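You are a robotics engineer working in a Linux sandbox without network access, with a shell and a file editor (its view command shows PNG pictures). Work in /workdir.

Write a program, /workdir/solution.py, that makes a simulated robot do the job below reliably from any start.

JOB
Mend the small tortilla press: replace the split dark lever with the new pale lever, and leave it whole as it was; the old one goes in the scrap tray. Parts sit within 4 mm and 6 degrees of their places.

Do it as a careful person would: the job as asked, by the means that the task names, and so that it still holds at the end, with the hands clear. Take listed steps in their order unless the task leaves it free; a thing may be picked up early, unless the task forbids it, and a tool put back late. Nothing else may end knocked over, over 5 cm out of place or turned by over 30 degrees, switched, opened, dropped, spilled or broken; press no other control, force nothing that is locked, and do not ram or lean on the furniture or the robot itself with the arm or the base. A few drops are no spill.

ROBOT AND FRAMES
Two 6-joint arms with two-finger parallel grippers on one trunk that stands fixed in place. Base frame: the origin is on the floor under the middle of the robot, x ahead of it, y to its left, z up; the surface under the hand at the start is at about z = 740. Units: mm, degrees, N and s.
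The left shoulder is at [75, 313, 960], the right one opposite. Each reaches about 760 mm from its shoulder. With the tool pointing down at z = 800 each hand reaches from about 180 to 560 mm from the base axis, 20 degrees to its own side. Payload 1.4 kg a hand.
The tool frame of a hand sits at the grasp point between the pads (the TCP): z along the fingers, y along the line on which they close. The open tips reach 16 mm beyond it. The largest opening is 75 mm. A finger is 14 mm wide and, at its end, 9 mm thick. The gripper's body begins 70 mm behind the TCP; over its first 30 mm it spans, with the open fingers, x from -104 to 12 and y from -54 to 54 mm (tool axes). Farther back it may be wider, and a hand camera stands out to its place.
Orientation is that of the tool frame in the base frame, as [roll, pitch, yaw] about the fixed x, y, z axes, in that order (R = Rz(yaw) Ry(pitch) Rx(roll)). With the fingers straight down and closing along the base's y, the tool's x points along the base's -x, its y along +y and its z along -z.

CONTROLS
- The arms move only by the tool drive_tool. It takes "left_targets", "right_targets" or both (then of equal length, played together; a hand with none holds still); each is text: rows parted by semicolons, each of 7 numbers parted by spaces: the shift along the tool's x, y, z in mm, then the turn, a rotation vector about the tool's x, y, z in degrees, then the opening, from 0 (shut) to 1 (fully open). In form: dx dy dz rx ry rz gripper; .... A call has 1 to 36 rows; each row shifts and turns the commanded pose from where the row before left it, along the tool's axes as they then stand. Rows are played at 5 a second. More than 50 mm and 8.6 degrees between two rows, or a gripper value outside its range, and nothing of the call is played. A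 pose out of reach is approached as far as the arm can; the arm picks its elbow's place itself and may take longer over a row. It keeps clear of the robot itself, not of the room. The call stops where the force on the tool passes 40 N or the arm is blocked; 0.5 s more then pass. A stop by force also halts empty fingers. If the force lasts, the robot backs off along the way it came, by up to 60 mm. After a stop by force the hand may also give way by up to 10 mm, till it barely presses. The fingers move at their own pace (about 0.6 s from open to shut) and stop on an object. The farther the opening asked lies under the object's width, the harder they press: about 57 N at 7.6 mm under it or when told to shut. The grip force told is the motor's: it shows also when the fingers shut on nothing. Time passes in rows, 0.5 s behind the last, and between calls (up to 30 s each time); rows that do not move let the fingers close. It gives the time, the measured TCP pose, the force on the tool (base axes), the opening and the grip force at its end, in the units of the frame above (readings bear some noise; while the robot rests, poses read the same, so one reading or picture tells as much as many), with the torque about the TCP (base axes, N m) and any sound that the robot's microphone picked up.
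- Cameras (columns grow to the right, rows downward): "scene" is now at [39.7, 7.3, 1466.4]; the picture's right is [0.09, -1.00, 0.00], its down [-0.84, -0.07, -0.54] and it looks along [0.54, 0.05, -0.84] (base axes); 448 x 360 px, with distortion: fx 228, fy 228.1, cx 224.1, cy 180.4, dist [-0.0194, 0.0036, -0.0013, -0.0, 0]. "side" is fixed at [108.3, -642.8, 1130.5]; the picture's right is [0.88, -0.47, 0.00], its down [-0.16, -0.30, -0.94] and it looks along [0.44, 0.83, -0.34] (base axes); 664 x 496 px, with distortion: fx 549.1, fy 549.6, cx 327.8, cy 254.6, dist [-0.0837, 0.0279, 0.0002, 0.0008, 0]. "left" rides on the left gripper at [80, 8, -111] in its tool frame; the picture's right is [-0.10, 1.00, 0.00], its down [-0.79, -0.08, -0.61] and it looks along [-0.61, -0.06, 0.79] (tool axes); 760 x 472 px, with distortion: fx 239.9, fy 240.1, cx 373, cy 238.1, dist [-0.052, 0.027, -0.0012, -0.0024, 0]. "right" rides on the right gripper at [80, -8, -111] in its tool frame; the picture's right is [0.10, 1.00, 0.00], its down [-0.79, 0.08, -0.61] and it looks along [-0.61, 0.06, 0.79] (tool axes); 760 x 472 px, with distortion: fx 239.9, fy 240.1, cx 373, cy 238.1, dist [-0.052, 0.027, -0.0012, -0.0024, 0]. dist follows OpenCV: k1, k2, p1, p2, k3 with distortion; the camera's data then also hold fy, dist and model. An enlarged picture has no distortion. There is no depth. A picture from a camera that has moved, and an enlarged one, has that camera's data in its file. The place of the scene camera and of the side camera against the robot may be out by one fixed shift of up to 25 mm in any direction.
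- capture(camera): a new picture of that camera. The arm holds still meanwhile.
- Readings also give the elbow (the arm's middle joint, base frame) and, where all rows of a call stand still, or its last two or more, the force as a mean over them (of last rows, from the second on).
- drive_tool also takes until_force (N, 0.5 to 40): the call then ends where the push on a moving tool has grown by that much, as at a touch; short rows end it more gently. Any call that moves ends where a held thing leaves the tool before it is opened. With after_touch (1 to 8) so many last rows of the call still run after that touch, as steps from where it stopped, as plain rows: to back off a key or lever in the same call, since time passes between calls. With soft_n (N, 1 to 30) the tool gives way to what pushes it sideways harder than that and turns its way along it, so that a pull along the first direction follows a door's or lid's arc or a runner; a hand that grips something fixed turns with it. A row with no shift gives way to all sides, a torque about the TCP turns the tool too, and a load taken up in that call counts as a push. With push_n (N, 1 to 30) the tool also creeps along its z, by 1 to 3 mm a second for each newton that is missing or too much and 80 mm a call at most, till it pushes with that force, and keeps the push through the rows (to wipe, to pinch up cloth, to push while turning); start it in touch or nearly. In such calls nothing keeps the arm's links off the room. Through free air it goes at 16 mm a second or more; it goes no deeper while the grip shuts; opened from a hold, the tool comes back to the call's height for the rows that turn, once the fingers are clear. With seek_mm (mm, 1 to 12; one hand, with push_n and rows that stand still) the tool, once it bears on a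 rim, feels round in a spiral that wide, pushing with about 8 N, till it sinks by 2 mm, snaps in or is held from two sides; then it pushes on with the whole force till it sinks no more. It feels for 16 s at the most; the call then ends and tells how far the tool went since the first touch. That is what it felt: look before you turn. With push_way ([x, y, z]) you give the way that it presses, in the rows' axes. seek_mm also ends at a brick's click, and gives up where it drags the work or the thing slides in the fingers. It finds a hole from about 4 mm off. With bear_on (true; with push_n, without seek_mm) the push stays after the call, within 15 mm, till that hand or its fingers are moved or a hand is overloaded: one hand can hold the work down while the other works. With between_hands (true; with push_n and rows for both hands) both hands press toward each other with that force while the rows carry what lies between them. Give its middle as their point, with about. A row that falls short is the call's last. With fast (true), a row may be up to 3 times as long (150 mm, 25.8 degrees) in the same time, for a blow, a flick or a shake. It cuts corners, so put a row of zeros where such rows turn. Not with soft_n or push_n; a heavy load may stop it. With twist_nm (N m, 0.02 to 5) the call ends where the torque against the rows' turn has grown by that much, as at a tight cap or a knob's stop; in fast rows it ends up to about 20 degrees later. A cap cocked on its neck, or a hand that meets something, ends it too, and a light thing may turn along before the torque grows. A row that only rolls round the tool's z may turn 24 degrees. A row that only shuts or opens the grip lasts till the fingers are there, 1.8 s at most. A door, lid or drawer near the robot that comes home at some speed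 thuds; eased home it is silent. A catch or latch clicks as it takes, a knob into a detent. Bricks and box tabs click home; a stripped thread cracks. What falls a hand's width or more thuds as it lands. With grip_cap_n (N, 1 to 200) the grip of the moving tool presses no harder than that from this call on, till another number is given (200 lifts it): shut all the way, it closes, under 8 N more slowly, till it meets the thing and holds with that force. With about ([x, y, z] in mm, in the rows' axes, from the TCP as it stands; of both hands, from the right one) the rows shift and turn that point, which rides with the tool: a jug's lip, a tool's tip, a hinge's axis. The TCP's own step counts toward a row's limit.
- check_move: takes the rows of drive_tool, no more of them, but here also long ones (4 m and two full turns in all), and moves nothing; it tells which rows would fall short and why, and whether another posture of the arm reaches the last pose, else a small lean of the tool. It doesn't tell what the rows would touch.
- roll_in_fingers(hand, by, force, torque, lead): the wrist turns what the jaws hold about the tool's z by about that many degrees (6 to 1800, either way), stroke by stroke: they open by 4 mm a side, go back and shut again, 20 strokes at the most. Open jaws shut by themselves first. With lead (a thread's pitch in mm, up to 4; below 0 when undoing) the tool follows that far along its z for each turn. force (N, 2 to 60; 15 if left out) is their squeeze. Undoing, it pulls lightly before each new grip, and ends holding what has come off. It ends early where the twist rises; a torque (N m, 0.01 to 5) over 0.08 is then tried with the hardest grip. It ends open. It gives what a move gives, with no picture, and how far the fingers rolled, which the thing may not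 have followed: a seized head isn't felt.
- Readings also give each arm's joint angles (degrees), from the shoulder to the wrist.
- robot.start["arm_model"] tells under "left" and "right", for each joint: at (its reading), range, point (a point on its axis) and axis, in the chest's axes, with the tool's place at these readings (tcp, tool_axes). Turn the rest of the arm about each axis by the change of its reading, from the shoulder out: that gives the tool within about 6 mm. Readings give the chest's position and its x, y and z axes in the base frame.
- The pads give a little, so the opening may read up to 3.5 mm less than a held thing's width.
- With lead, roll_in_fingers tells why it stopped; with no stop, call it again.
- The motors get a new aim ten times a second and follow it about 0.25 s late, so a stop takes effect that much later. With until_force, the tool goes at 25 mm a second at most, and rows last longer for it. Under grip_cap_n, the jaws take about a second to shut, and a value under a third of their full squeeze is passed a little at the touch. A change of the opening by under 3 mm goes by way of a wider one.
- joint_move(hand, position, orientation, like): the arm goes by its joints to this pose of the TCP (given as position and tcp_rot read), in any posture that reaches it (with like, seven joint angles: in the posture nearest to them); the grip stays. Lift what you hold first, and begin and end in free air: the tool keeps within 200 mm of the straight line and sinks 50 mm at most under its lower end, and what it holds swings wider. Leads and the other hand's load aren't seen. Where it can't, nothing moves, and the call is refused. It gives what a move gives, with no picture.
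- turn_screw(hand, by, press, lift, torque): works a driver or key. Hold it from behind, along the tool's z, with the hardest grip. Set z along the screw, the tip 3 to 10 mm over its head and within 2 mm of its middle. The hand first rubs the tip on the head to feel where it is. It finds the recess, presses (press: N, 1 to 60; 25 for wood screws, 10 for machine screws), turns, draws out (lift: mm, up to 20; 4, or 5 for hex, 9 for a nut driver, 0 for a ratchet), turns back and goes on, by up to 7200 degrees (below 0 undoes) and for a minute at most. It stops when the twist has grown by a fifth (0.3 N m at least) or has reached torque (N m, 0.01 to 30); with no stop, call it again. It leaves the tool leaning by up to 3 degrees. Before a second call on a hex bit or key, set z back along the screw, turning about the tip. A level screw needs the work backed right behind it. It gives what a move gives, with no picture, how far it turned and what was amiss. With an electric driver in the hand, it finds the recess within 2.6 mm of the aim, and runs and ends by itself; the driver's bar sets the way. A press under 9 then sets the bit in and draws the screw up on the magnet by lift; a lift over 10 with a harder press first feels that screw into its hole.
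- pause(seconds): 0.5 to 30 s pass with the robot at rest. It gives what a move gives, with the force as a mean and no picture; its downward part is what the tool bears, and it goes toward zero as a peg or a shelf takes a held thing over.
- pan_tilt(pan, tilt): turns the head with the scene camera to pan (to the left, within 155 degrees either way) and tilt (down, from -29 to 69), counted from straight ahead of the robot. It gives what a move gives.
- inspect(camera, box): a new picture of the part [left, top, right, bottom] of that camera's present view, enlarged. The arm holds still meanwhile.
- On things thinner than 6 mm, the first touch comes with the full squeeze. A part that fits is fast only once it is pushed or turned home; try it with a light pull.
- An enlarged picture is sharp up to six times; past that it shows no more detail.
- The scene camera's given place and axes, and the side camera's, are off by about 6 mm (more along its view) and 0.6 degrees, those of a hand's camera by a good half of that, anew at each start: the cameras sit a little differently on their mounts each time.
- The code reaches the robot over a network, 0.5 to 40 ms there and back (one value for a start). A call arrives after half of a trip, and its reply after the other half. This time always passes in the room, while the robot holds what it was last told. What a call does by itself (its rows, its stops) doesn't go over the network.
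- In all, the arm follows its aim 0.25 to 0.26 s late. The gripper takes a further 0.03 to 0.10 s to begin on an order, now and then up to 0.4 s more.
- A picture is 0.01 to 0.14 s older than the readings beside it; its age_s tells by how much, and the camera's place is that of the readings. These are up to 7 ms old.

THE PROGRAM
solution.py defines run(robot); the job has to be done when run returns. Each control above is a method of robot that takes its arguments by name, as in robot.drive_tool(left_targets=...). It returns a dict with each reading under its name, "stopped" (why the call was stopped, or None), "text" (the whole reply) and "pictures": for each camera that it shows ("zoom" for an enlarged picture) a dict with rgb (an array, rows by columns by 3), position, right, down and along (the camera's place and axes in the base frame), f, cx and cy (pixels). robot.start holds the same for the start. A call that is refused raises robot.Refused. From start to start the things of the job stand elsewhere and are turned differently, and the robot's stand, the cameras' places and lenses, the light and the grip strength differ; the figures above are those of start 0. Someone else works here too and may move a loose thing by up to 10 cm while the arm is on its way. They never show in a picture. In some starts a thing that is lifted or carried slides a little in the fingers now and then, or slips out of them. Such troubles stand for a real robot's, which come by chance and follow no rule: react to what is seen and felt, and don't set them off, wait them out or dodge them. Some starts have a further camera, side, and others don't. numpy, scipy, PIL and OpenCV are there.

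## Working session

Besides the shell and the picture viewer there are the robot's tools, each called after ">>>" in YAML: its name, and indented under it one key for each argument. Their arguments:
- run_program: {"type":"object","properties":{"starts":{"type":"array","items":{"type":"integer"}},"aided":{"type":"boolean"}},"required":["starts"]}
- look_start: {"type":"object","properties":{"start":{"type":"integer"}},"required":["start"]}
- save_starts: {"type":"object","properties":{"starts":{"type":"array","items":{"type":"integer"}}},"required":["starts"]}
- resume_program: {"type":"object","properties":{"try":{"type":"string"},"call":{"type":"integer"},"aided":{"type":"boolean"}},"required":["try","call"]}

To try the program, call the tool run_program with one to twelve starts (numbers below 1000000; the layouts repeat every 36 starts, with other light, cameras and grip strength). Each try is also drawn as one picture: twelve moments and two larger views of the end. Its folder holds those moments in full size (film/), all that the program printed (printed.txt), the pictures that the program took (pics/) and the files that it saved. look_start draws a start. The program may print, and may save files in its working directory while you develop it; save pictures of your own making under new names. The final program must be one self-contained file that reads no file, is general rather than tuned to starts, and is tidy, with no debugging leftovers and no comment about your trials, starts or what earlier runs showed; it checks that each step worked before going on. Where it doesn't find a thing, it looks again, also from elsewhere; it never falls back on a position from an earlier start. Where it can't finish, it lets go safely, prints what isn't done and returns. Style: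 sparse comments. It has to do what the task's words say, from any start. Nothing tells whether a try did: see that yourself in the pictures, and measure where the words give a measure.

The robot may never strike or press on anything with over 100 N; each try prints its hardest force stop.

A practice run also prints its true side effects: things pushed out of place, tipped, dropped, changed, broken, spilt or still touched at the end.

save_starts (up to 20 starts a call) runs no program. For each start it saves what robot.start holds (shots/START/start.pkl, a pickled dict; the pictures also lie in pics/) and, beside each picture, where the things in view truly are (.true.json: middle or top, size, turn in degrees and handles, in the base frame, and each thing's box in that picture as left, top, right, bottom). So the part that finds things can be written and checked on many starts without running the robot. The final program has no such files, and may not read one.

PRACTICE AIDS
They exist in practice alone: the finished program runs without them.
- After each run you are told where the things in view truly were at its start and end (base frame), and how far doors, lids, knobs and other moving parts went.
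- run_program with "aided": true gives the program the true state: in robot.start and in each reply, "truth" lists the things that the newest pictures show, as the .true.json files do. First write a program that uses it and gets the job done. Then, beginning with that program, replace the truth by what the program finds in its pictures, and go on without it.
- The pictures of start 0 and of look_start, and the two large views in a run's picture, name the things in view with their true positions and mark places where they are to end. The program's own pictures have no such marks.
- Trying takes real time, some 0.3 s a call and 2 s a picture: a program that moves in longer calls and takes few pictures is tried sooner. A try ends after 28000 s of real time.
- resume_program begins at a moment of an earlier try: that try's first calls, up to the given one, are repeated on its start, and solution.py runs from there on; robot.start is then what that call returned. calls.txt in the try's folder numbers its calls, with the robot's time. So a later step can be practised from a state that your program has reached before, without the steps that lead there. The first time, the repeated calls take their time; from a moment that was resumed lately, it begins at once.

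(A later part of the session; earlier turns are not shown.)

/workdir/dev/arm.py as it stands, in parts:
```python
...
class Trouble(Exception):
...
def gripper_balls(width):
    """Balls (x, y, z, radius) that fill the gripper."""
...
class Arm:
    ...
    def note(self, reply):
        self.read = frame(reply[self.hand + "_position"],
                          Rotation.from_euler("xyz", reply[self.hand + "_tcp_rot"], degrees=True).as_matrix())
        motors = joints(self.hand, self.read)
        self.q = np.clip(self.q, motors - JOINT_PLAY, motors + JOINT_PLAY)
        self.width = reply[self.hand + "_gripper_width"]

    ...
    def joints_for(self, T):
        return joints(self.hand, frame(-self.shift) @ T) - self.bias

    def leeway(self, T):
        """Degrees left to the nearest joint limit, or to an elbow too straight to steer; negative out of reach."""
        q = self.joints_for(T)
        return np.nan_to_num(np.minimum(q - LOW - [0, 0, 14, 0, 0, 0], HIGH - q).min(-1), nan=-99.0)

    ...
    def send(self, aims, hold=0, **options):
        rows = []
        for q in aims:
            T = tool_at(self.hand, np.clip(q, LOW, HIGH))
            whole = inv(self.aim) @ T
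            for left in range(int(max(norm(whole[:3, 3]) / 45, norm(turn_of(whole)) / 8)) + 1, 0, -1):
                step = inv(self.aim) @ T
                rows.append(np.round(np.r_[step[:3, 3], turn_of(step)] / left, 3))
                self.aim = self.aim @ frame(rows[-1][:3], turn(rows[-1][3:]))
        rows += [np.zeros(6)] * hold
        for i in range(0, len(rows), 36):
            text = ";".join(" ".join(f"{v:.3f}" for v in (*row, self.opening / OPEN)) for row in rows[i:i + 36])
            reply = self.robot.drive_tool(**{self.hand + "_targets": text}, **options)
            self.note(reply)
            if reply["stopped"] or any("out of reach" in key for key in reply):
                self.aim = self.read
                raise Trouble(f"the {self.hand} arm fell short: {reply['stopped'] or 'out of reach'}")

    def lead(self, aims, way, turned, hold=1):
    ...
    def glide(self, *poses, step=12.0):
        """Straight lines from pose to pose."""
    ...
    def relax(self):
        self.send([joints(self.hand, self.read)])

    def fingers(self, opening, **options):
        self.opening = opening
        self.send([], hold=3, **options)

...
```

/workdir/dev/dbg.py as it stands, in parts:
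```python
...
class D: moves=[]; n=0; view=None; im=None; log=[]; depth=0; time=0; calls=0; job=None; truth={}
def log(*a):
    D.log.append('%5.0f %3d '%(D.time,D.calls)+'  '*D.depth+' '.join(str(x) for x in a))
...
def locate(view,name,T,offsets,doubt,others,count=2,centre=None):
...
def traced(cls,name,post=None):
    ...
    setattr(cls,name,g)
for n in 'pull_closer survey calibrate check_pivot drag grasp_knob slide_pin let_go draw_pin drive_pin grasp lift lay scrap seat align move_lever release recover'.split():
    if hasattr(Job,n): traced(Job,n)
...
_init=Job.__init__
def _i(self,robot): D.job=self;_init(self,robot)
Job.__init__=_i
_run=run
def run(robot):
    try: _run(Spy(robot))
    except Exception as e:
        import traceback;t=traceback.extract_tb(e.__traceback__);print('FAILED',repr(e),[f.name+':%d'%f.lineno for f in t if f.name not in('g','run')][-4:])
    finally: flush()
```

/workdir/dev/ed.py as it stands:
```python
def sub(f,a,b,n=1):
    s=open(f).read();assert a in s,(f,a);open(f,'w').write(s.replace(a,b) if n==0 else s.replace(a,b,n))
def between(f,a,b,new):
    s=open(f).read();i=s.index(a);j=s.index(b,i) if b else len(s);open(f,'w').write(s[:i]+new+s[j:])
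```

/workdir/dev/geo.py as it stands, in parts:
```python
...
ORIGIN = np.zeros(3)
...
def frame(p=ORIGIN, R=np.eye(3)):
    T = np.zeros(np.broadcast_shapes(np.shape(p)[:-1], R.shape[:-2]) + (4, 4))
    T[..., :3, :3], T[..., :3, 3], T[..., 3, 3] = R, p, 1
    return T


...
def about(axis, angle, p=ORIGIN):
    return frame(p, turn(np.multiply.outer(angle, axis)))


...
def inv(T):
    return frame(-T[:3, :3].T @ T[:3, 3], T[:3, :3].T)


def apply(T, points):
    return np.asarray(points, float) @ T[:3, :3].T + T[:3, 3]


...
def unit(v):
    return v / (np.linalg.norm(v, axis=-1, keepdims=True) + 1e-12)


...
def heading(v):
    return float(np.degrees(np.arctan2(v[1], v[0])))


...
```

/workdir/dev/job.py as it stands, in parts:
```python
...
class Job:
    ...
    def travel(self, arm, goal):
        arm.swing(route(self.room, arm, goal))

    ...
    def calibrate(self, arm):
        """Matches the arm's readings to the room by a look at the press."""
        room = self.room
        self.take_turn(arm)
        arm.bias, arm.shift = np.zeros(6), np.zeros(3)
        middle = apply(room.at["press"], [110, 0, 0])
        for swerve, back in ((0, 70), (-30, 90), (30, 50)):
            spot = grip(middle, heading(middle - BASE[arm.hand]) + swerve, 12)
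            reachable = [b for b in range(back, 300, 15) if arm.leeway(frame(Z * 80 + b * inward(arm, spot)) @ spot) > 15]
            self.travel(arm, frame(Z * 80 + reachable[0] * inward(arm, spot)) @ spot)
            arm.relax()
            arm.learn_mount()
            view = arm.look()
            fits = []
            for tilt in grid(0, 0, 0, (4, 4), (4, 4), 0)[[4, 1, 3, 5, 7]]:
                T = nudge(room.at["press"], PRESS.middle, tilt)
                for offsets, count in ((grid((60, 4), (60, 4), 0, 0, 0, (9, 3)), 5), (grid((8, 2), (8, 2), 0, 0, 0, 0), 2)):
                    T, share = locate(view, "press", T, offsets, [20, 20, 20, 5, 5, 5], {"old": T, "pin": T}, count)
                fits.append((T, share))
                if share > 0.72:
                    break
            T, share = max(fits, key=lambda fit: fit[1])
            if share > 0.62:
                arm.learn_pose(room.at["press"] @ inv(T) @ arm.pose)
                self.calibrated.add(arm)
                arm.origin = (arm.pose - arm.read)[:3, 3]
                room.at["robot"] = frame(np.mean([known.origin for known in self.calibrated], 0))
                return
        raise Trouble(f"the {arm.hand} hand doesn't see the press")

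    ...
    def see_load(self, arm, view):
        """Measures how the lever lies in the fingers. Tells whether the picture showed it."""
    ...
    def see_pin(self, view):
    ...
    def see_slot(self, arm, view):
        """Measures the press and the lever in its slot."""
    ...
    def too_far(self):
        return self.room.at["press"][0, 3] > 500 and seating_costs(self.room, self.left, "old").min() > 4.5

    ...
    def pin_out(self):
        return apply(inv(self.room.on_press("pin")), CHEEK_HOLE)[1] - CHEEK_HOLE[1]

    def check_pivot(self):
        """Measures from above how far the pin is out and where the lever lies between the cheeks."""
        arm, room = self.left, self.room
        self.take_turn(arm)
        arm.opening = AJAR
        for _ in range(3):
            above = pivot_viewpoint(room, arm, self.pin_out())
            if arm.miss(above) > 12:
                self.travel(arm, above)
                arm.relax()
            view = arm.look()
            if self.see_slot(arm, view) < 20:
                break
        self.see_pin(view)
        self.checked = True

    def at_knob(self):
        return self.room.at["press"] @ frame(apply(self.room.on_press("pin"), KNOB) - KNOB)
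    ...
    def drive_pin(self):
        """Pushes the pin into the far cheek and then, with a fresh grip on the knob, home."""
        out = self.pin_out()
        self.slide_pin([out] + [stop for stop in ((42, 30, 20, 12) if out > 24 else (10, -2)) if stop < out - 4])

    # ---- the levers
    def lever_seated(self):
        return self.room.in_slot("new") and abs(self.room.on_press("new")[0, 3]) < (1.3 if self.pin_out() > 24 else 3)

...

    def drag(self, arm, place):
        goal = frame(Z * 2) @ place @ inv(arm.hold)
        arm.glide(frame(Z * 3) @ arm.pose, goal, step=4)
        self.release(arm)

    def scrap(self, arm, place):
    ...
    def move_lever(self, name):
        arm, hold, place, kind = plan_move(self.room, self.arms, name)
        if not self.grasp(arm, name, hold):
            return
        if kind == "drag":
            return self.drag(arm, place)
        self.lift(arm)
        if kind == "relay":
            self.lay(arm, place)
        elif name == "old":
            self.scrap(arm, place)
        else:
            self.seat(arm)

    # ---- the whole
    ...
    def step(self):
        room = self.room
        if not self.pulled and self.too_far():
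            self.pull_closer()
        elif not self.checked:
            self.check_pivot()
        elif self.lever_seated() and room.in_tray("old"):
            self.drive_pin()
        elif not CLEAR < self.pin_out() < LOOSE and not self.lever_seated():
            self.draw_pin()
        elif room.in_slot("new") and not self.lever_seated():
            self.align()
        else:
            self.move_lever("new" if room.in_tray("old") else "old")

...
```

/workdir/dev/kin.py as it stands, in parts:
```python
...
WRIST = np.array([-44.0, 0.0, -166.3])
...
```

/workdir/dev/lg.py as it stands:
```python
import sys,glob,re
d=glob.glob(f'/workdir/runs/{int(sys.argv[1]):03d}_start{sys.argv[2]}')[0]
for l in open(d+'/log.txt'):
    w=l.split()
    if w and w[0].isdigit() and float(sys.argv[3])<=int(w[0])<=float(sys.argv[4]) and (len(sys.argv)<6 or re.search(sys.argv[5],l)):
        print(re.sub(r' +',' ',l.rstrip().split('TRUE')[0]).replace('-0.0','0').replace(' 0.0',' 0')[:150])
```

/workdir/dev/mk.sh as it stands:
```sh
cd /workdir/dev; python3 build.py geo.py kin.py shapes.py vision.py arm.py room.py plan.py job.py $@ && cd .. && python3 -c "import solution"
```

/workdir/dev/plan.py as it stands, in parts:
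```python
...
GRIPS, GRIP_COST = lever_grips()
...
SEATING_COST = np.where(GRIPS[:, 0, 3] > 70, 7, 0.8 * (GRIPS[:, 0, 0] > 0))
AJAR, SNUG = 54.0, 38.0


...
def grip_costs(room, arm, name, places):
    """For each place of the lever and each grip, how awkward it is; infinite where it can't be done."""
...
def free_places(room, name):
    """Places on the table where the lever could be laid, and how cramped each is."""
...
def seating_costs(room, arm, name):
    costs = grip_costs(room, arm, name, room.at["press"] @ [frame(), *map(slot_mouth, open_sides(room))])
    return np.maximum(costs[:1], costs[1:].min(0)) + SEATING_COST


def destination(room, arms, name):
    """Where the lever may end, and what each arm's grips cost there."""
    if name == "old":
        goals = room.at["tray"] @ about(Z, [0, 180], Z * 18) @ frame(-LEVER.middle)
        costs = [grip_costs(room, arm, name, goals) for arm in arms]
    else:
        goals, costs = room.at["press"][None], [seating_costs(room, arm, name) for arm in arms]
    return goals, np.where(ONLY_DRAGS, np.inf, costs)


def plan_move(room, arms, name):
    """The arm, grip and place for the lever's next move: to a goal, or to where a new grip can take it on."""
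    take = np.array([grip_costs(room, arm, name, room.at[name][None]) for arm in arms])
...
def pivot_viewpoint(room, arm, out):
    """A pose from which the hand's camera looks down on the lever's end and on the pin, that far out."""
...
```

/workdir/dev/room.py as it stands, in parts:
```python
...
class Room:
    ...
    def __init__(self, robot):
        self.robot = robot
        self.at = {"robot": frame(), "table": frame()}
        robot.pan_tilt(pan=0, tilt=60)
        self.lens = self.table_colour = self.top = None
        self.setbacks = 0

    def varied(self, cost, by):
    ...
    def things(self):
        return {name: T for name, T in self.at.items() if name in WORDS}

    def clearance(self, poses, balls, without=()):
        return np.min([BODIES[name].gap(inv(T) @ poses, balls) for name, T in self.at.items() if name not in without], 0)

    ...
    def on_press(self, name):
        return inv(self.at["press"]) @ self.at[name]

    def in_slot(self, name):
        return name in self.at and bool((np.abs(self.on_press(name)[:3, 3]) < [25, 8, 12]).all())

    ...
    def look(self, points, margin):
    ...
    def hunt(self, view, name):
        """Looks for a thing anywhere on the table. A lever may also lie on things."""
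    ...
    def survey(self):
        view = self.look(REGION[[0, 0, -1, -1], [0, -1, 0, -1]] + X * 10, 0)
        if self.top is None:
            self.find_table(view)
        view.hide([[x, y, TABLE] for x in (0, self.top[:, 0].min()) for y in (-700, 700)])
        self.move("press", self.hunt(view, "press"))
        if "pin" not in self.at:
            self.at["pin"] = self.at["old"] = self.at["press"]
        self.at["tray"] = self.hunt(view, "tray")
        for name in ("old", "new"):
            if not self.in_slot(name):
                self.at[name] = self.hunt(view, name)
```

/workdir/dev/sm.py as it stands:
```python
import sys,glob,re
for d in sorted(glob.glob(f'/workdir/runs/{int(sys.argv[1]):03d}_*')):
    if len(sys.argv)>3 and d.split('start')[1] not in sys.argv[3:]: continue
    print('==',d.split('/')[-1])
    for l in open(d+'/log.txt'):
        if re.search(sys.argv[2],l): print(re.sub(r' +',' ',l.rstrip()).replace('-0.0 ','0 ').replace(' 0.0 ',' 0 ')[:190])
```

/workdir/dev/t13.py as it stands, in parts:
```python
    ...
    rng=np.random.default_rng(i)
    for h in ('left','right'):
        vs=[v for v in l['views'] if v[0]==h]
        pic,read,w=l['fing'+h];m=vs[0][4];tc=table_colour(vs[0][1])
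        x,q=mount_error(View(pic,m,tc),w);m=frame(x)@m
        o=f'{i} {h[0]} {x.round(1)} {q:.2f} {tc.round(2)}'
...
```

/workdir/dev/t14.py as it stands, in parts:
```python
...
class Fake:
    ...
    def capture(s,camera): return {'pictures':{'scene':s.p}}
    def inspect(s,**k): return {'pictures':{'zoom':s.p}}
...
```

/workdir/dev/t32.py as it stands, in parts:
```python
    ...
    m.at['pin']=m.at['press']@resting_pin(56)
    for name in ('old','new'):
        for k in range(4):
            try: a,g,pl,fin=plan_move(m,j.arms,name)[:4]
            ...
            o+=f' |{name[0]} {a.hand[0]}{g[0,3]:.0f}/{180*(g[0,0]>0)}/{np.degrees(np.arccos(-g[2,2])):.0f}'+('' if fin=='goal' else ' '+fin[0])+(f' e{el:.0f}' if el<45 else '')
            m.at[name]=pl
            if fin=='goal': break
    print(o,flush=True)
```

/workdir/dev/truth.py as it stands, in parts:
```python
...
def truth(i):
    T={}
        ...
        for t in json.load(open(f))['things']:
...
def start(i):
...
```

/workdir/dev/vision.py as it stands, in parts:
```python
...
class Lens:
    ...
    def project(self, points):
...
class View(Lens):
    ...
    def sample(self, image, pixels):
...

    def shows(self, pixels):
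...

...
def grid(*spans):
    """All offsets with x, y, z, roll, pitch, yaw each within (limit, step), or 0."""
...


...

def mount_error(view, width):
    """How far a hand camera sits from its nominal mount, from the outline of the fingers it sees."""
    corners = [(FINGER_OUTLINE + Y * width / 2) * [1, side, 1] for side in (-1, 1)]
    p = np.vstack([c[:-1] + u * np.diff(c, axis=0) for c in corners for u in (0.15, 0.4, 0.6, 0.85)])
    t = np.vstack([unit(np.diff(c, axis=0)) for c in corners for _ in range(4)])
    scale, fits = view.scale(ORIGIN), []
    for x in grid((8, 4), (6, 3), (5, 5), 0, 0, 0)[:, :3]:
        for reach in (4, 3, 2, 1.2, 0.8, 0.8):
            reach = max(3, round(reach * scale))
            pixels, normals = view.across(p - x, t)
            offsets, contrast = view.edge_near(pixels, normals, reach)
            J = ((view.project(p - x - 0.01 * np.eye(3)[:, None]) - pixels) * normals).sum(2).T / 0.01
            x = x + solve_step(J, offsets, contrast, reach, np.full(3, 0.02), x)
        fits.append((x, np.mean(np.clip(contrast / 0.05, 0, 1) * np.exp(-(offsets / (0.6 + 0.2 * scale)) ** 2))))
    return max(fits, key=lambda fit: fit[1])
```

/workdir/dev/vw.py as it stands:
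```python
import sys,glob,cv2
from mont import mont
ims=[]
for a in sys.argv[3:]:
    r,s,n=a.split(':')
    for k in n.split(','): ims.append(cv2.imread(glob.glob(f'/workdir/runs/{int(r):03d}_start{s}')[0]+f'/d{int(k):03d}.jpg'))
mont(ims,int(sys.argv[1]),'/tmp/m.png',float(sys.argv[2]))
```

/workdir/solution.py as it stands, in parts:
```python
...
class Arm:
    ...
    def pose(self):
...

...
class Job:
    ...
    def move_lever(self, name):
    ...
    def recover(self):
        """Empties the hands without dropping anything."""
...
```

```bash
cd /workdir/dev; cat > /tmp/e.py <<'E'
import sys; sys.path.insert(0,'/workdir/dev')
from ed import *
sub('arm.py','''                self.aim = self.read
                raise Trouble(f"the {self.hand} arm fell short: {reply['stopped'] or 'out of reach'}")
''','''                self.anchor(reply)
                raise Trouble(f"the {self.hand} arm fell short: {reply['stopped'] or 'out of reach'}")

    def anchor(self, reply):
        """Commands the pose that was read, as a stop leaves the rows counting from an unknown one."""
        self.aim = self.read
        position, orientation, like = (reply[f"{self.hand}_{key}"] for key in ("position", "tcp_rot", "joint angles"))
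        self.note(self.robot.joint_move(hand=self.hand, position=position, orientation=orientation, like=like))
''')
sub('vision.py','''def mount_error(''','''def hole_on_top(view, T):
    """Whether the pale lever lies on its side, with its hole showing as a dark spot in the upper face."""
    disc = grid((3, 3), (3, 3), 0, 0, 0, 0)[:, :3]
    spots = np.vstack([grid((5, 1), (4, 1), 0, 0, 0, 0)[:, :3], np.outer([15, 19, 23], X)]) + Z * 14
    pixels = view.project(apply(T, spots[:, None] + disc))
    light = view.sample(view.tones, pixels)[..., 2].mean(1)
    return bool(view.shows(pixels).all() and light[-3:].mean() - light[:-3].min() > 0.17)


def mount_error(''')
sub('room.py','''        self.setbacks = 0
''','''        self.setbacks, self.on_side = 0, False
''')
sub('room.py','''                self.at[name] = self.hunt(view, name)
''','''                self.at[name] = self.hunt(view, name)
        if not self.in_slot("new"):
            view = self.look(apply(self.at["new"], [-16 * X, 40 * X]), 40)
            end, share = locate(view, "new", self.at["new"], grid((12, 2), (6, 2), 0, 0, 0, 0), [8, 4, 1, 1, 1, 1],
                                self.things(), centre=ORIGIN)
            self.on_side = share > 0.5 and hole_on_top(view, end)
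''')
sub('plan.py','''        costs = [grip_costs(room, arm, name, goals) for arm in arms]
    else:''','''        costs = [grip_costs(room, arm, name, goals) for arm in arms]
    elif room.on_side:
        places, cramped = free_places(room, name)
        goals = (frame(Z * 4) @ places @ about(X, [[-TIPPED], [TIPPED]])).reshape(-1, 4, 4)
        wrist_gap = room.clearance(goals[:, None] @ GRIPS, np.array([[*WRIST - Z * 25, 55]]), ("robot", name))
        extra = TIPPING_COST + np.tile(cramped, 2)[:, None] + np.maximum(10 - wrist_gap, 0) / 2
        costs = [grip_costs(room, arm, name, goals) + extra for arm in arms]
    else:''')
sub('plan.py','''AJAR, SNUG = 54.0, 38.0
''','''TIPPING_COST = np.where(GRIPS[:, 2, 2] > -0.9, np.inf, 0)
TIPPED = 58.0
AJAR, SNUG = 54.0, 38.0
''')
sub('job.py','''    def drag(self, arm, place):''','''    def tip_over(self, arm, place):
        """Stands the lever on an edge, leaning past its balance, and draws the fingers out from under it."""
        self.travel(arm, frame(Z * 40) @ place @ inv(arm.hold))
        self.see_load(arm, arm.look())
        arm.glide(*frame([Z * 30, -Z * 7]) @ place @ inv(arm.hold), step=4)
        arm.relax()
        arm.load = None
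        arm.fingers(SNUG)
        away = unit(place[:3, 2] * [1, 1, 0])
        arm.glide(*frame([away * 30 + Z * 5, away * 35 + Z * 50]) @ arm.pose, step=4)
        self.survey()

    def drag(self, arm, place):''')
sub('job.py','''            self.scrap(arm, place)
        else:''','''            self.scrap(arm, place)
        elif self.room.on_side:
            self.tip_over(arm, place)
        else:''')
sub('job.py','''        self.see_pin(view)
        self.checked = True''','''        self.see_pin(view)
        if room.in_slot("new"):
            room.on_side = self.pin_out() > 24 and hole_on_top(view, room.at["new"])
        self.checked = True''')
sub('job.py','''        return self.room.in_slot("new") and abs(self.room.on_press("new")[0, 3]) < (1.3 if self.pin_out() > 24 else 3)''',
'''        room = self.room
        return room.in_slot("new") and not room.on_side and abs(room.on_press("new")[0, 3]) < (1.3 if self.pin_out() > 24 else 3)''')
sub('job.py','''        elif room.in_slot("new") and not self.lever_seated():''','''        elif room.in_slot("new") and not room.on_side and not self.lever_seated():''')
sub('dbg.py',"grasp lift lay scrap","grasp lift lay tip_over scrap")
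sub('dbg.py','''def _i(self,robot): D.job=self;_init(self,robot)''','''def _i(self,robot):
    D.job=self;_init(self,robot)
    if robot.start['time']>5:
        for a in self.arms: a.anchor(robot.start)
_hole=hole_on_top
def hole_on_top(view,T):
    disc = grid((3, 3), (3, 3), 0, 0, 0, 0)[:, :3]
    spots = np.vstack([grid((5, 1), (4, 1), 0, 0, 0, 0)[:, :3], np.outer([15, 19, 23], X)]) + Z * 14
    light = view.sample(view.tones, view.project(apply(T, spots[:, None] + disc)))[..., 2].mean(1)
    r=_hole(view,T);log('hole #%d %.3f'%(D.n,light[-3:].mean() - light[:-3].min()),r);return r''')
sub('t32.py','''    for name in ('old','new'):
''','''    m.on_side=bool(os.environ.get('SIDE'))
    for name in ('old','new'):
''')
sub('t32.py','''            m.at[name]=pl
''','''            if m.on_side and name=='new' and fin=='goal':
                T=pl@g;o+=f' at {apply(pl,X*121)[:2]} h{heading(pl[:,0]):.0f} lee {a.leeway(T):.0f} gap {clearance(m,a,T,gripper_balls(SNUG),("new","table")):.0f} q {a.joints_for(T).round()}'
            m.at[name]=pl
''')
E
python3 /tmp/e.py; time SIDE=1 python3 t32.py 0 2 5 8 12 15 20 22 25 28 32 35 | sed -e 's/.*|o[^|]*|n/n/'
```

```text
n r120/180/17 at [645. -40.] h-70 lee 30 gap 11 q [ 26.  64.  85. -29.  12. -88.]
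n r120/0/10 at [375. -80.] h40 lee 24 gap 17 q [ 15.  68.  67.  64.  57. -29.]
n r120/0/24 at [720. -60.] h110 lee 23 gap 10 q [ 14.  79.  53.  -5.  30. -92.]
n r120/180/24 at [390.  60.] h-40 lee 23 gap 22 q [ 41.  47. 127. -50.  31. -95.]
n r120/180/24 at [570. -80.] h100 lee 16 gap 11 q [ 31.  58.  98. -22. -39. 102.]
n l120/0/24 at [420. -80.] h0 lee 41 gap 19 q [-34.  53. 115. -47. -24. -64.]
n r120/0/17 at [345.  20.] h10 lee 43 gap 23 q [ 26.  46. 128. -38.  45.  46.]
n r120/0/24 at [ 450. -140.] h0 lee 21 gap 13 q [ 45.  68.  70.  67. -57.  48.]
n r120/0/17 at [390.  60.] h130 lee 31 gap 15 q [ 47.  48. 128. -55.  14. -87.]
n r120/0/17 at [675. -80.] h110 lee 31 gap 15 q [ 18.  64.  85. -29.  21. -87.]
n r120/0/24 at [ 375. -140.] h10 lee 32 gap 16 q [ 50.  59.  87.  54. -56.  43.]
n l120/0/17 at [360. 260.] h0 lee 26 gap 36 q [ 22.  41. 127.  11. -62.  19.]
real	2m26.877s
user	2m2.682s
sys	0m20.874s
```

```bash
cd /workdir/dev; sh mk.sh dbg.py
```

```text
(no output)
```

>>> resume_program:
  try: "028_start32"
  call: 96
  aided: true

```text
start 32: the program ran to its end; ended at 186 s after 0 calls; force stops 0; side effects: none; picture: runs/030_start32/film.png
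truly, at the start (base frame, mm): small tortilla press middle [504.0, 104.0, 798.0], turned -97.0 degrees; new pale lever middle [440.0, -124.0, 754.0], turned 6.0 degrees; red-knobbed pivot pin middle [511.0, 224.0, 838.0], turned -97.0 degrees; split dark lever middle [502.0, 88.0, 838.0], turned -97.0 degrees; mend tray top [462.0, -250.0, 744.0], turned -90.0 degrees; scrap tray middle [462.0, -250.0, 757.0], turned -90.0 degrees; small tortilla press lid middle [503.0, 112.0, 797.0], turned to -0.0 degrees (shut 0.0, open 105.0)
truly, at the end (base frame, mm): small tortilla press middle [504.0, 104.0, 798.0], turned -97.0 degrees; new pale lever middle [461.0, -77.0, 754.0], turned -14.0 degrees; red-knobbed pivot pin middle [456.0, 231.0, 834.0], turned -97.0 degrees; split dark lever middle [474.0, -256.0, 758.0], turned 179.0 degrees; mend tray top [462.0, -250.0, 744.0], turned -90.0 degrees; small tortilla press lid middle [503.0, 112.0, 797.0], turned to -0.0 degrees (shut 0.0, open 105.0); scrap tray middle [462.0, -250.0, 757.0], turned -90.0 degrees; leaflet middle [764.0, 64.0, 873.0], turned -101.0 degrees
truly, parts that move: small tortilla press lid turns from 0 (shut) to 105 (open) degrees: -0 at the start, -0 to -0 on the way, -0 at the end
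FAILED KeyError('left') ['_i:1645', '__init__:1075', '__init__:532']
```

```bash
cd /workdir/dev; cat > /tmp/e.py <<'E'
import sys; sys.path.insert(0,'/workdir/dev')
from ed import *
sub('job.py','''        return self.room.at["press"][0, 3] > 500 and seating_costs(self.room, self.left, "old").min() > 4.5''',
'''        room = self.room
        return room.in_slot("old") and room.at["press"][0, 3] > 500 and seating_costs(room, self.left, "old").min() > 4.5''')
sub('dbg.py','''    D.job=self;_init(self,robot)
''','''    for h in ('left','right'):
        if h not in robot.start['pictures']: robot.start['pictures'][h]=robot.capture(camera=h)['pictures'][h]
    D.job=self;_init(self,robot)
''')
E
python3 /tmp/e.py; sh mk.sh dbg.py
```

```text
(no output)
```

>>> resume_program:
  try: "028_start32"
  call: 102
  aided: true

```text
start 32: the program ran to its end; ended at 560 s after 143 calls; force stops 0; side effects: none; picture: runs/031_start32/film.png
truly, at the start (base frame, mm): small tortilla press middle [504.0, 104.0, 798.0], turned -97.0 degrees; new pale lever middle [440.0, -124.0, 754.0], turned 6.0 degrees; red-knobbed pivot pin middle [511.0, 224.0, 838.0], turned -97.0 degrees; split dark lever middle [502.0, 88.0, 838.0], turned -97.0 degrees; mend tray top [462.0, -250.0, 744.0], turned -90.0 degrees; scrap tray middle [462.0, -250.0, 757.0], turned -90.0 degrees; small tortilla press lid middle [503.0, 112.0, 797.0], turned to -0.0 degrees (shut 0.0, open 105.0)
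truly, at the end (base frame, mm): small tortilla press middle [504.0, 104.0, 798.0], turned -97.0 degrees; new pale lever middle [461.0, -77.0, 754.0], turned -14.0 degrees; red-knobbed pivot pin middle [321.0, 250.0, 749.0], turned -100.0 degrees; split dark lever middle [474.0, -256.0, 758.0], turned 179.0 degrees; mend tray top [462.0, -250.0, 744.0], turned -90.0 degrees; scrap tray middle [462.0, -250.0, 757.0], turned -90.0 degrees
truly, parts that move: small tortilla press lid turns from 0 (shut) to 105 (open) degrees: -0 at the start, -0 to -0 on the way, -0 at the end
t245 check_pivot Setback: the dark lever isn't between the cheeks.
t302 see_pin Setback: the pin isn't to be seen in its hole.
t326 see_pin Setback: the pin isn't to be seen in its hole.
t352 see_pin Setback: the pin isn't to be seen in its hole.
t375 see_pin Setback: the pin isn't to be seen in its hole.
t398 see_pin Setback: the pin isn't to be seen in its hole.
t423 see_pin Setback: the pin isn't to be seen in its hole.
t446 see_pin Setback: the pin isn't to be seen in its hole.
t468 see_pin Setback: the pin isn't to be seen in its hole.
t491 see_pin Setback: the pin isn't to be seen in its hole.
t515 see_pin Setback: the pin isn't to be seen in its hole.
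t541 see_pin Setback: the pin isn't to be seen in its hole.
Not done: the pale lever isn't seen in its place; the pin isn't seen to be home.
```

```bash
cd /workdir/dev; python3 lg.py 031 32 0 303 | grep -v -E 'fingers|let_go|release' | cut -c1-120; grep -h fork /workdir/runs/031_start32/log.txt /workdir/runs/028_start32/log.txt | head -5| cut -c1-100
```

```text
 200 5 recover
 201 7 survey
 201 9 hunt press [494.3 89.8 797.9] -98.3 [([504.0, 104.0, 798.0], -97.0)]
 201 9 hunt tray [ 460.1 -267.1 773. ] -0.5 [([462.0, -250.0, 757.0], -90.0)]
 201 9 hunt new [470.2 -95.6 754. ] -14.7 [([461.0, -77.0, 754.0], -14.0)]
 201 10 #2 new q0.95 c0.67 d -9.6 -1.0 0 -0.4 0 0
 201 10 hole #2 0.414 True
 201 10 calibrate right
 215 13 mount [ 78. -12.4 -109.3]
 215 14 #3 press q0.81 c0.75 d -9.8 6.1 5.9 -2.1 2.2 -4.4
 215 14 #3 press q0.81 c0.75 d 0.1 0 0.1 -0.1 0 0
 215 14 bias [ 0.1 -2.1 -4.9] [-0.5 -6.7 -1.4]
 215 14 calibrate left
 232 18 mount [ 81.9 7.7 -107.7]
 232 19 #4 press q0.66 c0.68 d -18.3 -5.4 -1.6 -1.8 1.4 -0.9
 232 19 #4 press q0.67 c0.68 d 0 0.1 -0.1 -0.1 0.1 0.1
 232 19 #4 press q0.66 c0.68 d -18.3 -8.0 -1.1 2.2 1.5 -0.9
 232 19 #4 press q0.67 c0.68 d 0.1 0 -0.1 0 0.1 0
 232 19 #4 press q0.56 c0.71 d -14.3 -7.4 5.1 0.2 5.2 -1.0
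 232 19 #4 press q0.68 c0.68 d -1.1 2.1 2.5 -2.1 0.3 0.1
 232 19 #4 press q0.66 c0.68 d -20.5 -5.5 -11.2 -1.7 -2.4 -0.9
 232 19 #4 press q0.67 c0.68 d 0 0.2 -0.3 -0.1 0 0
 232 19 #4 press q0.66 c0.68 d -18.2 -2.8 -2.3 -5.7 1.5 -1.0
 232 19 #4 press q0.67 c0.68 d 0 0.2 -0.1 -0.2 0 0
 232 19 bias [-2.2 -0.8 -1.1] [ -5.3 -10.8 2.3]
 232 19 check_pivot
 246 22 #5 press q0.64 c0.83 d -0.3 -2.1 0.1 -0.2 0 -0.1
 246 22 #5 old q0.39 c0.05 d -11.7 -0.1 0 0 -0.2 0
 246 22 !! check_pivot Trouble("the dark lever isn't between the cheeks")
 246 22 recover
 248 24 survey
 254 26 hunt press [494.3 89.8 797.9] -98.2 [([504.0, 104.0, 798.0], -97.0)]
 254 26 hunt tray [ 460. -267.1 773. ] -0.4 [([462.0, -250.0, 757.0], -90.0)]
 254 26 hunt old [ 474.2 -273.7 758. ] 178.5 [([474.0, -256.0, 758.0], 179.0)]
 254 26 hunt new [470. -95.6 754. ] -14.7 [([461.0, -77.0, 754.0], -14.0)]
 254 27 #7 new q0.90 c0.74 d -0.9 -1.0 0 -0.4 0 0
 254 27 hole #7 0.245 True
 254 27 check_pivot
 269 30 #8 press q0.62 c0.85 d -0.9 -2.2 0.3 0 0 -0.2
 269 30 #8 pin q0.51 c0.40 d -0.4 -51.5 0 0 0 0.5
 269 30 fork out 51.5 
 269 30 draw_pin
 269 30 slide_pin [56.4]
 269 30 grasp_knob
 276 33 #9 press q0.75 c0.41 d 0.5 3.0 0.6 -0.4 0.6 0.3
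 282 37 settle 0.7 [ 0.2 -0.2 -0.1] F [0.3, -0.4, 0.6]
 282 38 #10 press q0.74 c0.39 d -0.1 -0.6 -1.0 -0.1 0 0
 292 43 settle 0.6 [0.4 0. 0.1] F [0.2, -0.1, -0.6]
 292 44 #11 press q0.73 c0.44 d 0.3 -0.6 0.6 0.2 0 0
 297 47 check_pivot
 303 50 #12 press q0.67 c0.90 d 0.8 -2.3 -2.3 0.3 -0.4 -0.2
 303 50 #12 pin q0.55 c0.00 d -0.3 42.0 0 0 0 -0.4
 303 50 !! see_pin Trouble("the pin isn't to be seen in its hole")
 303 50 recover
  269  30   fork out 51.5 TRUE pin [-54.6  -4. ]
   52  19   fork out 1.6 old -0.6 TRUE pin [0.8 0. ]
   94  47   fork out 55.9 old -0.6 TRUE pin [-54.6  -3. ]
  210 105   fork out 55.6 TRUE pin [-54.6  -3. ]
  411 230   fork out 56.4 new 0.1 TRUE pin [-57.4  -4. ] new 0.3
```

```bash
cd /workdir/dev; cat > /tmp/e.py <<'E'
import sys; sys.path.insert(0,'/workdir/dev')
from ed import *
sub('job.py','''            above = pivot_viewpoint(room, arm, self.pin_out())
''','''            out = self.pin_out()
            above = pivot_viewpoint(room, arm, out)
''')
sub('job.py','''            if self.see_slot(arm, view) < 20:
                break
        self.see_pin(view)
''','''            moved = self.see_slot(arm, view)
            self.see_pin(view)
            if moved < 20 and abs(self.pin_out() - out) < 4:
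                break
''')
E
python3 /tmp/e.py; python3 vw.py 2 1.2 031:32:2,7
```

```text
(no output)
```

View /tmp/m.png

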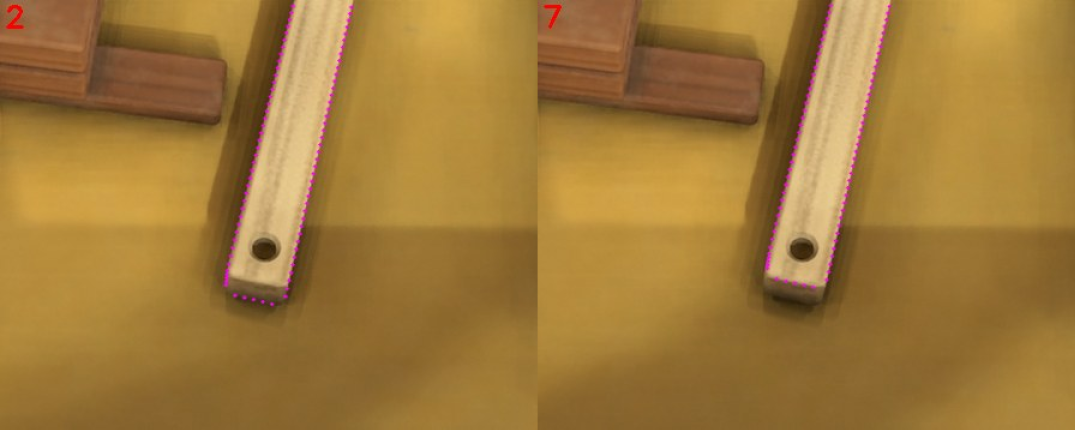

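```bash
cd /workdir/dev; cat > /tmp/e.py <<'E'
import sys; sys.path.insert(0,'/workdir/dev')
from ed import *
between('vision.py','def hole_on_top','def mount_error','''def hole_on_top(view, T):
    """Whether the pale lever lies on its side, with its hole showing as a dark spot in the upper face."""
    cross = np.array([X, Y, -X, -Y])
    spots = grid((16, 1), (5, 1), 0, 0, 0, 0)[:, None, :3] + Z * 14 + np.vstack([2 * cross, 9 * cross])
    pixels = view.project(apply(T, spots))
    light = view.sample(view.tones, pixels)[..., 2]
    return bool(((light[:, 4:].min(1) - light[:, :4].mean(1)) * view.shows(pixels).all(1)).max() > 0.13)


''')
between('room.py','''        if not self.in_slot("new"):''',None,'''        if not self.in_slot("new"):
            self.on_side = hole_on_top(self.look(apply(self.at["new"], [ORIGIN]), 60), self.at["new"])
''')
between('dbg.py','def hole_on_top','Job.__init__=_i','''def hole_on_top(view,T):
    cross = np.array([X, Y, -X, -Y])
    spots = grid((16, 1), (5, 1), 0, 0, 0, 0)[:, None, :3] + Z * 14 + np.vstack([2 * cross, 9 * cross])
    pixels = view.project(apply(T, spots))
    light = view.sample(view.tones, pixels)[..., 2]
    r=_hole(view,T);log('hole %.3f'%((light[:, 4:].min(1) - light[:, :4].mean(1)) * view.shows(pixels).all(1)).max(),r)
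    if view.pose[2,3]>1300: cv2.imwrite('hole%d.jpg'%D.time,view.rgb[:,:,::-1])
    return r
''')
E
python3 /tmp/e.py
cat > e11.py <<'E'
from dbg import *
def _work(self):
    room=self.room
    self.survey()
    for k in range(2):
        was=room.on_side;room.on_side=True
        for n in range(3):
            self.rolled=False
            try: self.move_lever('new')
            except Trouble as e: print(e);self.recover();self.survey();room.on_side=True
            if self.rolled: break
        print('side',was,'->',room.on_side,end='; ')
_t=Job.tip_over
def _tip(self,*a): _t(self,*a);self.rolled=True
Job.tip_over=_tip
Job.work=_work
E
sh mk.sh dbg.py e11.py; tail -22 ../solution.py | head -8
```

```text
def run(robot):
    try: _run(Spy(robot))
    except Exception as e:
        import traceback;t=traceback.extract_tb(e.__traceback__);print('FAILED',repr(e),[f.name+':%d'%f.lineno for f in t if f.name not in('g','run')][-4:])
    finally: flush()


def _work(self):
```

>>> run_program:
  starts: [36,38,41,48,56,58]
  aided: true

```text
start 36: the program ran to its end; ended at 216 s after 49 calls; force stops 0; side effects: none; picture: runs/032_start36/film.png
truly, at the start (base frame, mm): small tortilla press middle [483.0, 148.0, 798.0], turned -110.0 degrees; new pale lever middle [479.0, -69.0, 754.0], turned -178.0 degrees; red-knobbed pivot pin middle [517.0, 264.0, 838.0], turned -111.0 degrees; split dark lever middle [477.0, 134.0, 838.0], turned -110.0 degrees; mend tray top [462.0, -200.0, 744.0], turned -90.0 degrees; small tortilla press lid middle [484.0, 157.0, 797.0], turned to -0.0 degrees (shut 0.0, open 105.0); scrap tray middle [462.0, -200.0, 757.0], turned -90.0 degrees
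truly, at the end (base frame, mm): small tortilla press middle [483.0, 148.0, 798.0], turned -110.0 degrees; new pale lever middle [703.0, -65.0, 754.0], turned -82.0 degrees; red-knobbed pivot pin middle [517.0, 264.0, 838.0], turned -111.0 degrees; split dark lever middle [477.0, 134.0, 838.0], turned -110.0 degrees; mend tray top [462.0, -200.0, 744.0], turned -90.0 degrees; scrap tray middle [462.0, -200.0, 757.0], turned -90.0 degrees; small tortilla press lid middle [484.0, 157.0, 797.0], turned to -0.0 degrees (shut 0.0, open 105.0)
truly, parts that move: small tortilla press lid turns from 0 (shut) to 105 (open) degrees: -0 at the start, -0 to -0 on the way, -0 at the end
side False -> False; t116 move_lever no way found to move the pale lever
t148 move_lever no way found to move the pale lever
t179 move_lever no way found to move the pale lever
side False -> True;

start 38: the program ran to its end; ended at 196 s after 68 calls; force stops 0; side effects: none; picture: runs/032_start38/film.png
truly, at the start (base frame, mm): small tortilla press middle [336.0, 96.0, 798.0], turned -125.0 degrees; new pale lever middle [329.0, -152.0, 754.0], turned -4.0 degrees; red-knobbed pivot pin middle [398.0, 199.0, 838.0], turned -125.0 degrees; split dark lever middle [327.0, 83.0, 838.0], turned -125.0 degrees; mend tray top [362.0, -250.0, 744.0], turned -90.0 degrees; small tortilla press lid middle [339.0, 103.0, 797.0], turned to -0.0 degrees (shut 0.0, open 105.0); scrap tray middle [362.0, -250.0, 757.0], turned -90.0 degrees; leaflet middle [655.0, 67.0, 873.0], turned -88.0 degrees
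truly, at the end (base frame, mm): small tortilla press middle [336.0, 96.0, 798.0], turned -125.0 degrees; new pale lever middle [415.0, -10.0, 754.0], turned 48.0 degrees; red-knobbed pivot pin middle [398.0, 199.0, 838.0], turned -125.0 degrees; split dark lever middle [327.0, 83.0, 838.0], turned -125.0 degrees; mend tray top [362.0, -250.0, 744.0], turned -90.0 degrees; scrap tray middle [362.0, -250.0, 757.0], turned -90.0 degrees; small tortilla press lid middle [339.0, 103.0, 797.0], turned to -0.0 degrees (shut 0.0, open 105.0)
truly, parts that move: small tortilla press lid turns from 0 (shut) to 105 (open) degrees: -0 at the start, -0 to -0 on the way, -0 at the end
side False -> False; t122 grasp the pale lever isn't where it was
side False -> False;

start 41: the program ran to its end; ended at 195 s after 64 calls; force stops 0; side effects: none; picture: runs/032_start41/film.png
truly, at the start (base frame, mm): small tortilla press middle [525.0, 35.0, 798.0], turned -64.0 degrees; new pale lever middle [562.0, -180.0, 754.0], turned -4.0 degrees; red-knobbed pivot pin middle [465.0, 140.0, 838.0], turned -64.0 degrees; split dark lever middle [531.0, 21.0, 838.0], turned -64.0 degrees; mend tray top [562.0, -300.0, 744.0], turned -90.0 degrees; small tortilla press lid middle [519.0, 42.0, 797.0], turned to -0.0 degrees (shut 0.0, open 105.0); scrap tray middle [562.0, -300.0, 757.0], turned -90.0 degrees
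truly, at the end (base frame, mm): small tortilla press middle [525.0, 35.0, 798.0], turned -64.0 degrees; new pale lever middle [436.0, -65.0, 754.0], turned 129.0 degrees; red-knobbed pivot pin middle [465.0, 140.0, 838.0], turned -64.0 degrees; split dark lever middle [531.0, 21.0, 838.0], turned -64.0 degrees; mend tray top [562.0, -300.0, 744.0], turned -90.0 degrees; scrap tray middle [562.0, -300.0, 757.0], turned -90.0 degrees
truly, parts that move: small tortilla press lid turns from 0 (shut) to 105 (open) degrees: -0 at the start, -0 to -0 on the way, -0 at the end
side False -> False; side False -> False;

start 48: the program ran to its end; ended at 294 s after 105 calls; force stops 0; side effects: none; picture: runs/032_start48/film.png
truly, at the start (base frame, mm): small tortilla press middle [369.0, 54.0, 798.0], turned -88.0 degrees; new pale lever middle [418.0, -159.0, 754.0], turned -171.0 degrees; red-knobbed pivot pin middle [358.0, 174.0, 838.0], turned -88.0 degrees; split dark lever middle [370.0, 39.0, 838.0], turned -88.0 degrees; mend tray top [412.0, -300.0, 744.0], turned -90.0 degrees; small tortilla press lid middle [367.0, 62.0, 797.0], turned to -0.0 degrees (shut 0.0, open 105.0); scrap tray middle [412.0, -300.0, 757.0], turned -90.0 degrees
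truly, at the end (base frame, mm): small tortilla press middle [369.0, 54.0, 798.0], turned -88.0 degrees; new pale lever middle [460.0, -120.0, 754.0], turned -157.0 degrees; red-knobbed pivot pin middle [358.0, 174.0, 838.0], turned -88.0 degrees; split dark lever middle [370.0, 39.0, 838.0], turned -88.0 degrees; mend tray top [412.0, -300.0, 744.0], turned -90.0 degrees; scrap tray middle [412.0, -300.0, 757.0], turned -90.0 degrees
truly, parts that move: small tortilla press lid turns from 0 (shut) to 105 (open) degrees: -0 at the start, -0 to -0 on the way, -0 at the end
t87 tip_over no clear way for the right hand
t158 lift the pale lever doesn't come up
side False -> False; side False -> False;

start 56: the program ran to its end; ended at 180 s after 60 calls; force stops 0; side effects: none; picture: runs/032_start56/film.png
truly, at the start (base frame, mm): small tortilla press middle [371.0, 204.0, 798.0], turned -147.0 degrees; new pale lever middle [397.0, -60.0, 754.0], turned -9.0 degrees; red-knobbed pivot pin middle [467.0, 276.0, 838.0], turned -147.0 degrees; split dark lever middle [358.0, 195.0, 838.0], turned -147.0 degrees; mend tray top [362.0, -200.0, 744.0], turned -90.0 degrees; small tortilla press lid middle [376.0, 210.0, 797.0], turned to -0.0 degrees (shut 0.0, open 105.0); scrap tray middle [362.0, -200.0, 757.0], turned -90.0 degrees; leaflet middle [703.0, 70.0, 873.0], turned -85.0 degrees
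truly, at the end (base frame, mm): small tortilla press middle [371.0, 204.0, 798.0], turned -147.0 degrees; new pale lever middle [356.0, 19.0, 754.0], turned 19.0 degrees; red-knobbed pivot pin middle [467.0, 276.0, 838.0], turned -147.0 degrees; split dark lever middle [358.0, 195.0, 838.0], turned -147.0 degrees; mend tray top [362.0, -200.0, 744.0], turned -90.0 degrees; small tortilla press lid middle [376.0, 210.0, 797.0], turned to -0.0 degrees (shut 0.0, open 105.0); scrap tray middle [362.0, -200.0, 757.0], turned -90.0 degrees
truly, parts that move: small tortilla press lid turns from 0 (shut) to 105 (open) degrees: -0 at the start, -0 to -0 on the way, -0 at the end
side False -> False; side False -> False;

start 58: the program ran to its end; ended at 292 s after 120 calls; force stops 0; side effects: none; picture: runs/032_start58/film.png
truly, at the start (base frame, mm): small tortilla press middle [519.0, 76.0, 798.0], turned -124.0 degrees; new pale lever middle [540.0, -161.0, 754.0], turned 2.0 degrees; red-knobbed pivot pin middle [579.0, 180.0, 838.0], turned -124.0 degrees; split dark lever middle [510.0, 63.0, 838.0], turned -124.0 degrees; mend tray top [512.0, -250.0, 744.0], turned -90.0 degrees; small tortilla press lid middle [522.0, 83.0, 797.0], turned to -0.0 degrees (shut 0.0, open 105.0); scrap tray middle [512.0, -250.0, 757.0], turned -90.0 degrees
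truly, at the end (base frame, mm): small tortilla press middle [519.0, 76.0, 798.0], turned -124.0 degrees; new pale lever middle [412.0, 201.0, 754.0], turned -153.0 degrees; red-knobbed pivot pin middle [579.0, 180.0, 838.0], turned -124.0 degrees; split dark lever middle [510.0, 63.0, 838.0], turned -124.0 degrees; mend tray top [512.0, -249.0, 744.0], turned -90.0 degrees; scrap tray middle [512.0, -249.0, 757.0], turned -90.0 degrees
truly, parts that move: small tortilla press lid turns from 0 (shut) to 105 (open) degrees: -0 at the start, -0 to -0 on the way, -0 at the end
t92 tip_over the right arm fell short: out of reach
t171 tip_over the right arm fell short: out of reach
t211 grasp the pale lever isn't where it was
side False -> True; side True -> False;
```

```bash
cd /workdir/dev; python3 sm.py 032 'plan |hole|!!' | cut -c1-130; grep -n 'tip_over' -A12 /workdir/runs/032_start56/log.txt | head -14 | cut -c1-150
```

```text
== 032_start36
 13 6 hole 0.006 False
 44 15 plan right x 120.0 tw 180 p 17 from [615.2 -74.6 754. ] -178 to [654. 59.2 758. ] -80 goal
 117 37 hole 0.002 False
 117 37 !! move_lever Trouble('no way found to move the pale lever')
 148 41 hole 0.002 False
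 148 41 !! move_lever Trouble('no way found to move the pale lever')
 180 45 hole 0.001 False
 180 45 !! move_lever Trouble('no way found to move the pale lever')
 212 49 hole 0.001 False
== 032_start38
 14 6 hole 0.002 False
 48 15 plan right x 120.0 tw 0 p 10 from [ 201.8 -149.5 754. ] -4 to [ 297.3 -157.8 758. ] 40 goal
 105 36 hole -0.001 False
 105 36 plan right x 120.0 tw 0 p 24 from [ 268.2 -151.2 754. ] 36 to [ 342.2 -132.7 758. ] 50 goal
 122 39 !! grasp Trouble("the pale lever isn't where it was")
 135 47 hole 0.002 False
 135 47 plan right x 120.0 tw 0 p 24 from [ 295.1 -155.8 754. ] 20 to [ 342.2 -132.7 758. ] 50 goal
 190 68 hole -0.003 False
== 032_start41
 10 6 hole -0.001 False
 43 15 plan right x 120.0 tw 0 p 17 from [ 411.7 -156.4 754. ] -4 to [ 482.8 -172.7 758. ] 130 goal
 112 38 hole 0.001 False
 112 38 plan right x 120.0 tw 180 p 17 from [ 507.6 -151.7 754. ] 133 to [ 482.8 -172.7 758. ] 130 goal
 140 44 plan right x 120.0 tw 180 p 17 from [ 532.4 -194. 755.1] 135 to [ 482.8 -172.7 758. ] 130 goal
 190 64 hole 0.003 False
== 032_start48
 13 6 hole 0.012 False
 45 15 plan right x 120.0 tw 180 p 0 from [ 541. -141. 754.] -170 to [ 596.4 -213.7 758. ] 110 goal
 88 28 !! tip_over Trouble('no clear way for the right hand')
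 109 41 hole 0.034 False
 109 41 plan right x 120.0 tw 180 p 17 from [ 581.5 -183.1 754. ] 177 to [593.7 -78.6 758. ] -160 goal
 158 58 !! lift Trouble("the pale lever doesn't come up")
 168 65 hole 0.001 False
 168 65 plan right x 120.0 tw 180 p 17 from [ 574.1 -186.4 754. ] 177 to [593.7 -78.6 758. ] -160 goal
 229 85 hole 0.048 False
 229 85 plan right x 62.0 tw 180 p 24 from [590.6 -54.6 754. ] -159 to [578.7 -98.6 758. ] -160 goal
 290 105 hole 0.008 False
== 032_start56
 13 6 hole 0.019 False
 45 15 plan right x 120.0 tw 0 p 17 from [266. -55.9 754. ] -8 to [231.3 -61.4 758. ] 20 goal
 113 39 hole -0.003 False
 113 39 plan right x 120.0 tw 0 p 17 from [226.6 -38.5 754. ] 20 to [231.3 -61.4 758. ] 20 goal
 175 60 hole 0.000 False
== 032_start58
 13 6 hole 0.002 False
 42 15 plan right x 120.0 tw 0 p 17 from [ 417.2 -178.8 754. ] 2 to [333.6 46.3 758. ] 70 goal
 92 35 !! tip_over Trouble('the right arm fell short: out of reach')
 122 50 hole -0.009 False
 122 50 plan right x 120.0 tw 0 p 24 from [336.1 27.7 754. ] 70 to [348.6 66.3 758. ] 70 goal
 171 72 !! tip_over Trouble('the right arm fell short: out of reach')
 188 81 hole 0.000 False
 188 81 plan left x 160.0 tw 0 p 17 from [372.1 59.8 754. ] 70 to [312.3 122.2 758. ] 40 goal
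 212 87 !! grasp Trouble("the pale lever isn't where it was")
 222 94 hole -0.010 False
 222 94 plan left x 120.0 tw 180 p 24 from [353.7 -8.8 754. ] 69 to [524.8 280.5 758. ] -150 goal
 288 120 hole 0.008 False
26:   90  30   tip_over right
27-   97  32       #7 new q0.74 c0.39 d -1.7 0.4 -0.7 0.0 -0.3 -0.0
28-   97  32     hold [119.   -0.    7.9] pitch 16.3 w 27.5 on press 371.2 134.3 -44.0 9.0 79.7 147.6
29-  103  35     fingers 38.0 38.3 0.1
30-  108  36     survey
31-  113  38       hunt press [359.4 200.4 797.9] -147.2 [([371.0, 204.0, 798.0], -147.0)]
32-  113  38       hunt tray [ 359.2 -215.2  773. ] 0.2 [([362.0, -200.0, 757.0], -90.0)]
33-  113  38       hunt new [353.1   6.7 754. ] 19.6 [([356.0, 22.0, 754.0], 19.0)]
34-  113  39       hole -0.003 False
35-  113  39 move_lever new
36-  113  39   plan right x 120.0 tw 0 p 17 from [226.6 -38.5 754. ] 20 to [231.3 -61.4 758. ] 20 goal
37-  113  39   grasp right new
38-  140  42     #9 new q0.87 c0.56 d -0.8 1.3 -0.4 -0.0 0.2 0.0
--
```

```bash
cd /workdir/dev; cat > e11.py <<'E'
from dbg import *
def _work(self):
    room=self.room
    self.survey()
    for k in range(ROUNDS):
        was=room.on_side;room.on_side=True
        for n in range(3):
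            self.rolled=False
            try: self.move_lever('new')
            except Trouble as e: print(e);self.recover();self.survey();room.on_side=True
            if self.rolled: break
        print('side',was,'->',room.on_side if self.rolled else '?',end='; ')
ROUNDS=1
_t=Job.tip_over
def _tip(self,arm,*a):
    D.snap=arm
    try: _t(self,arm,*a)
    finally: D.snap=None
    self.rolled=True
Job.tip_over=_tip
D.snap=None;D.k=0
def _snap(a,r,*x):
    if D.snap is a and a.pose[2,3]<830:
        D.k+=1;p=a.robot.inspect(camera=a.hand,box=[190,60,570,296])['pictures']['zoom'];cv2.imwrite('s%02d.jpg'%D.k,p['rgb'][:,:,::-1])
        log('snap',D.k,a.pose[:3,3],D.reply[a.hand+'_ft_force'],a.width,D.truth['new pale lever']['centre'])
traced(Arm,'glide',_snap);traced(Arm,'fingers',_snap)
Job.work=_work
E
sh mk.sh dbg.py e11.py
```

```text
(no output)
```

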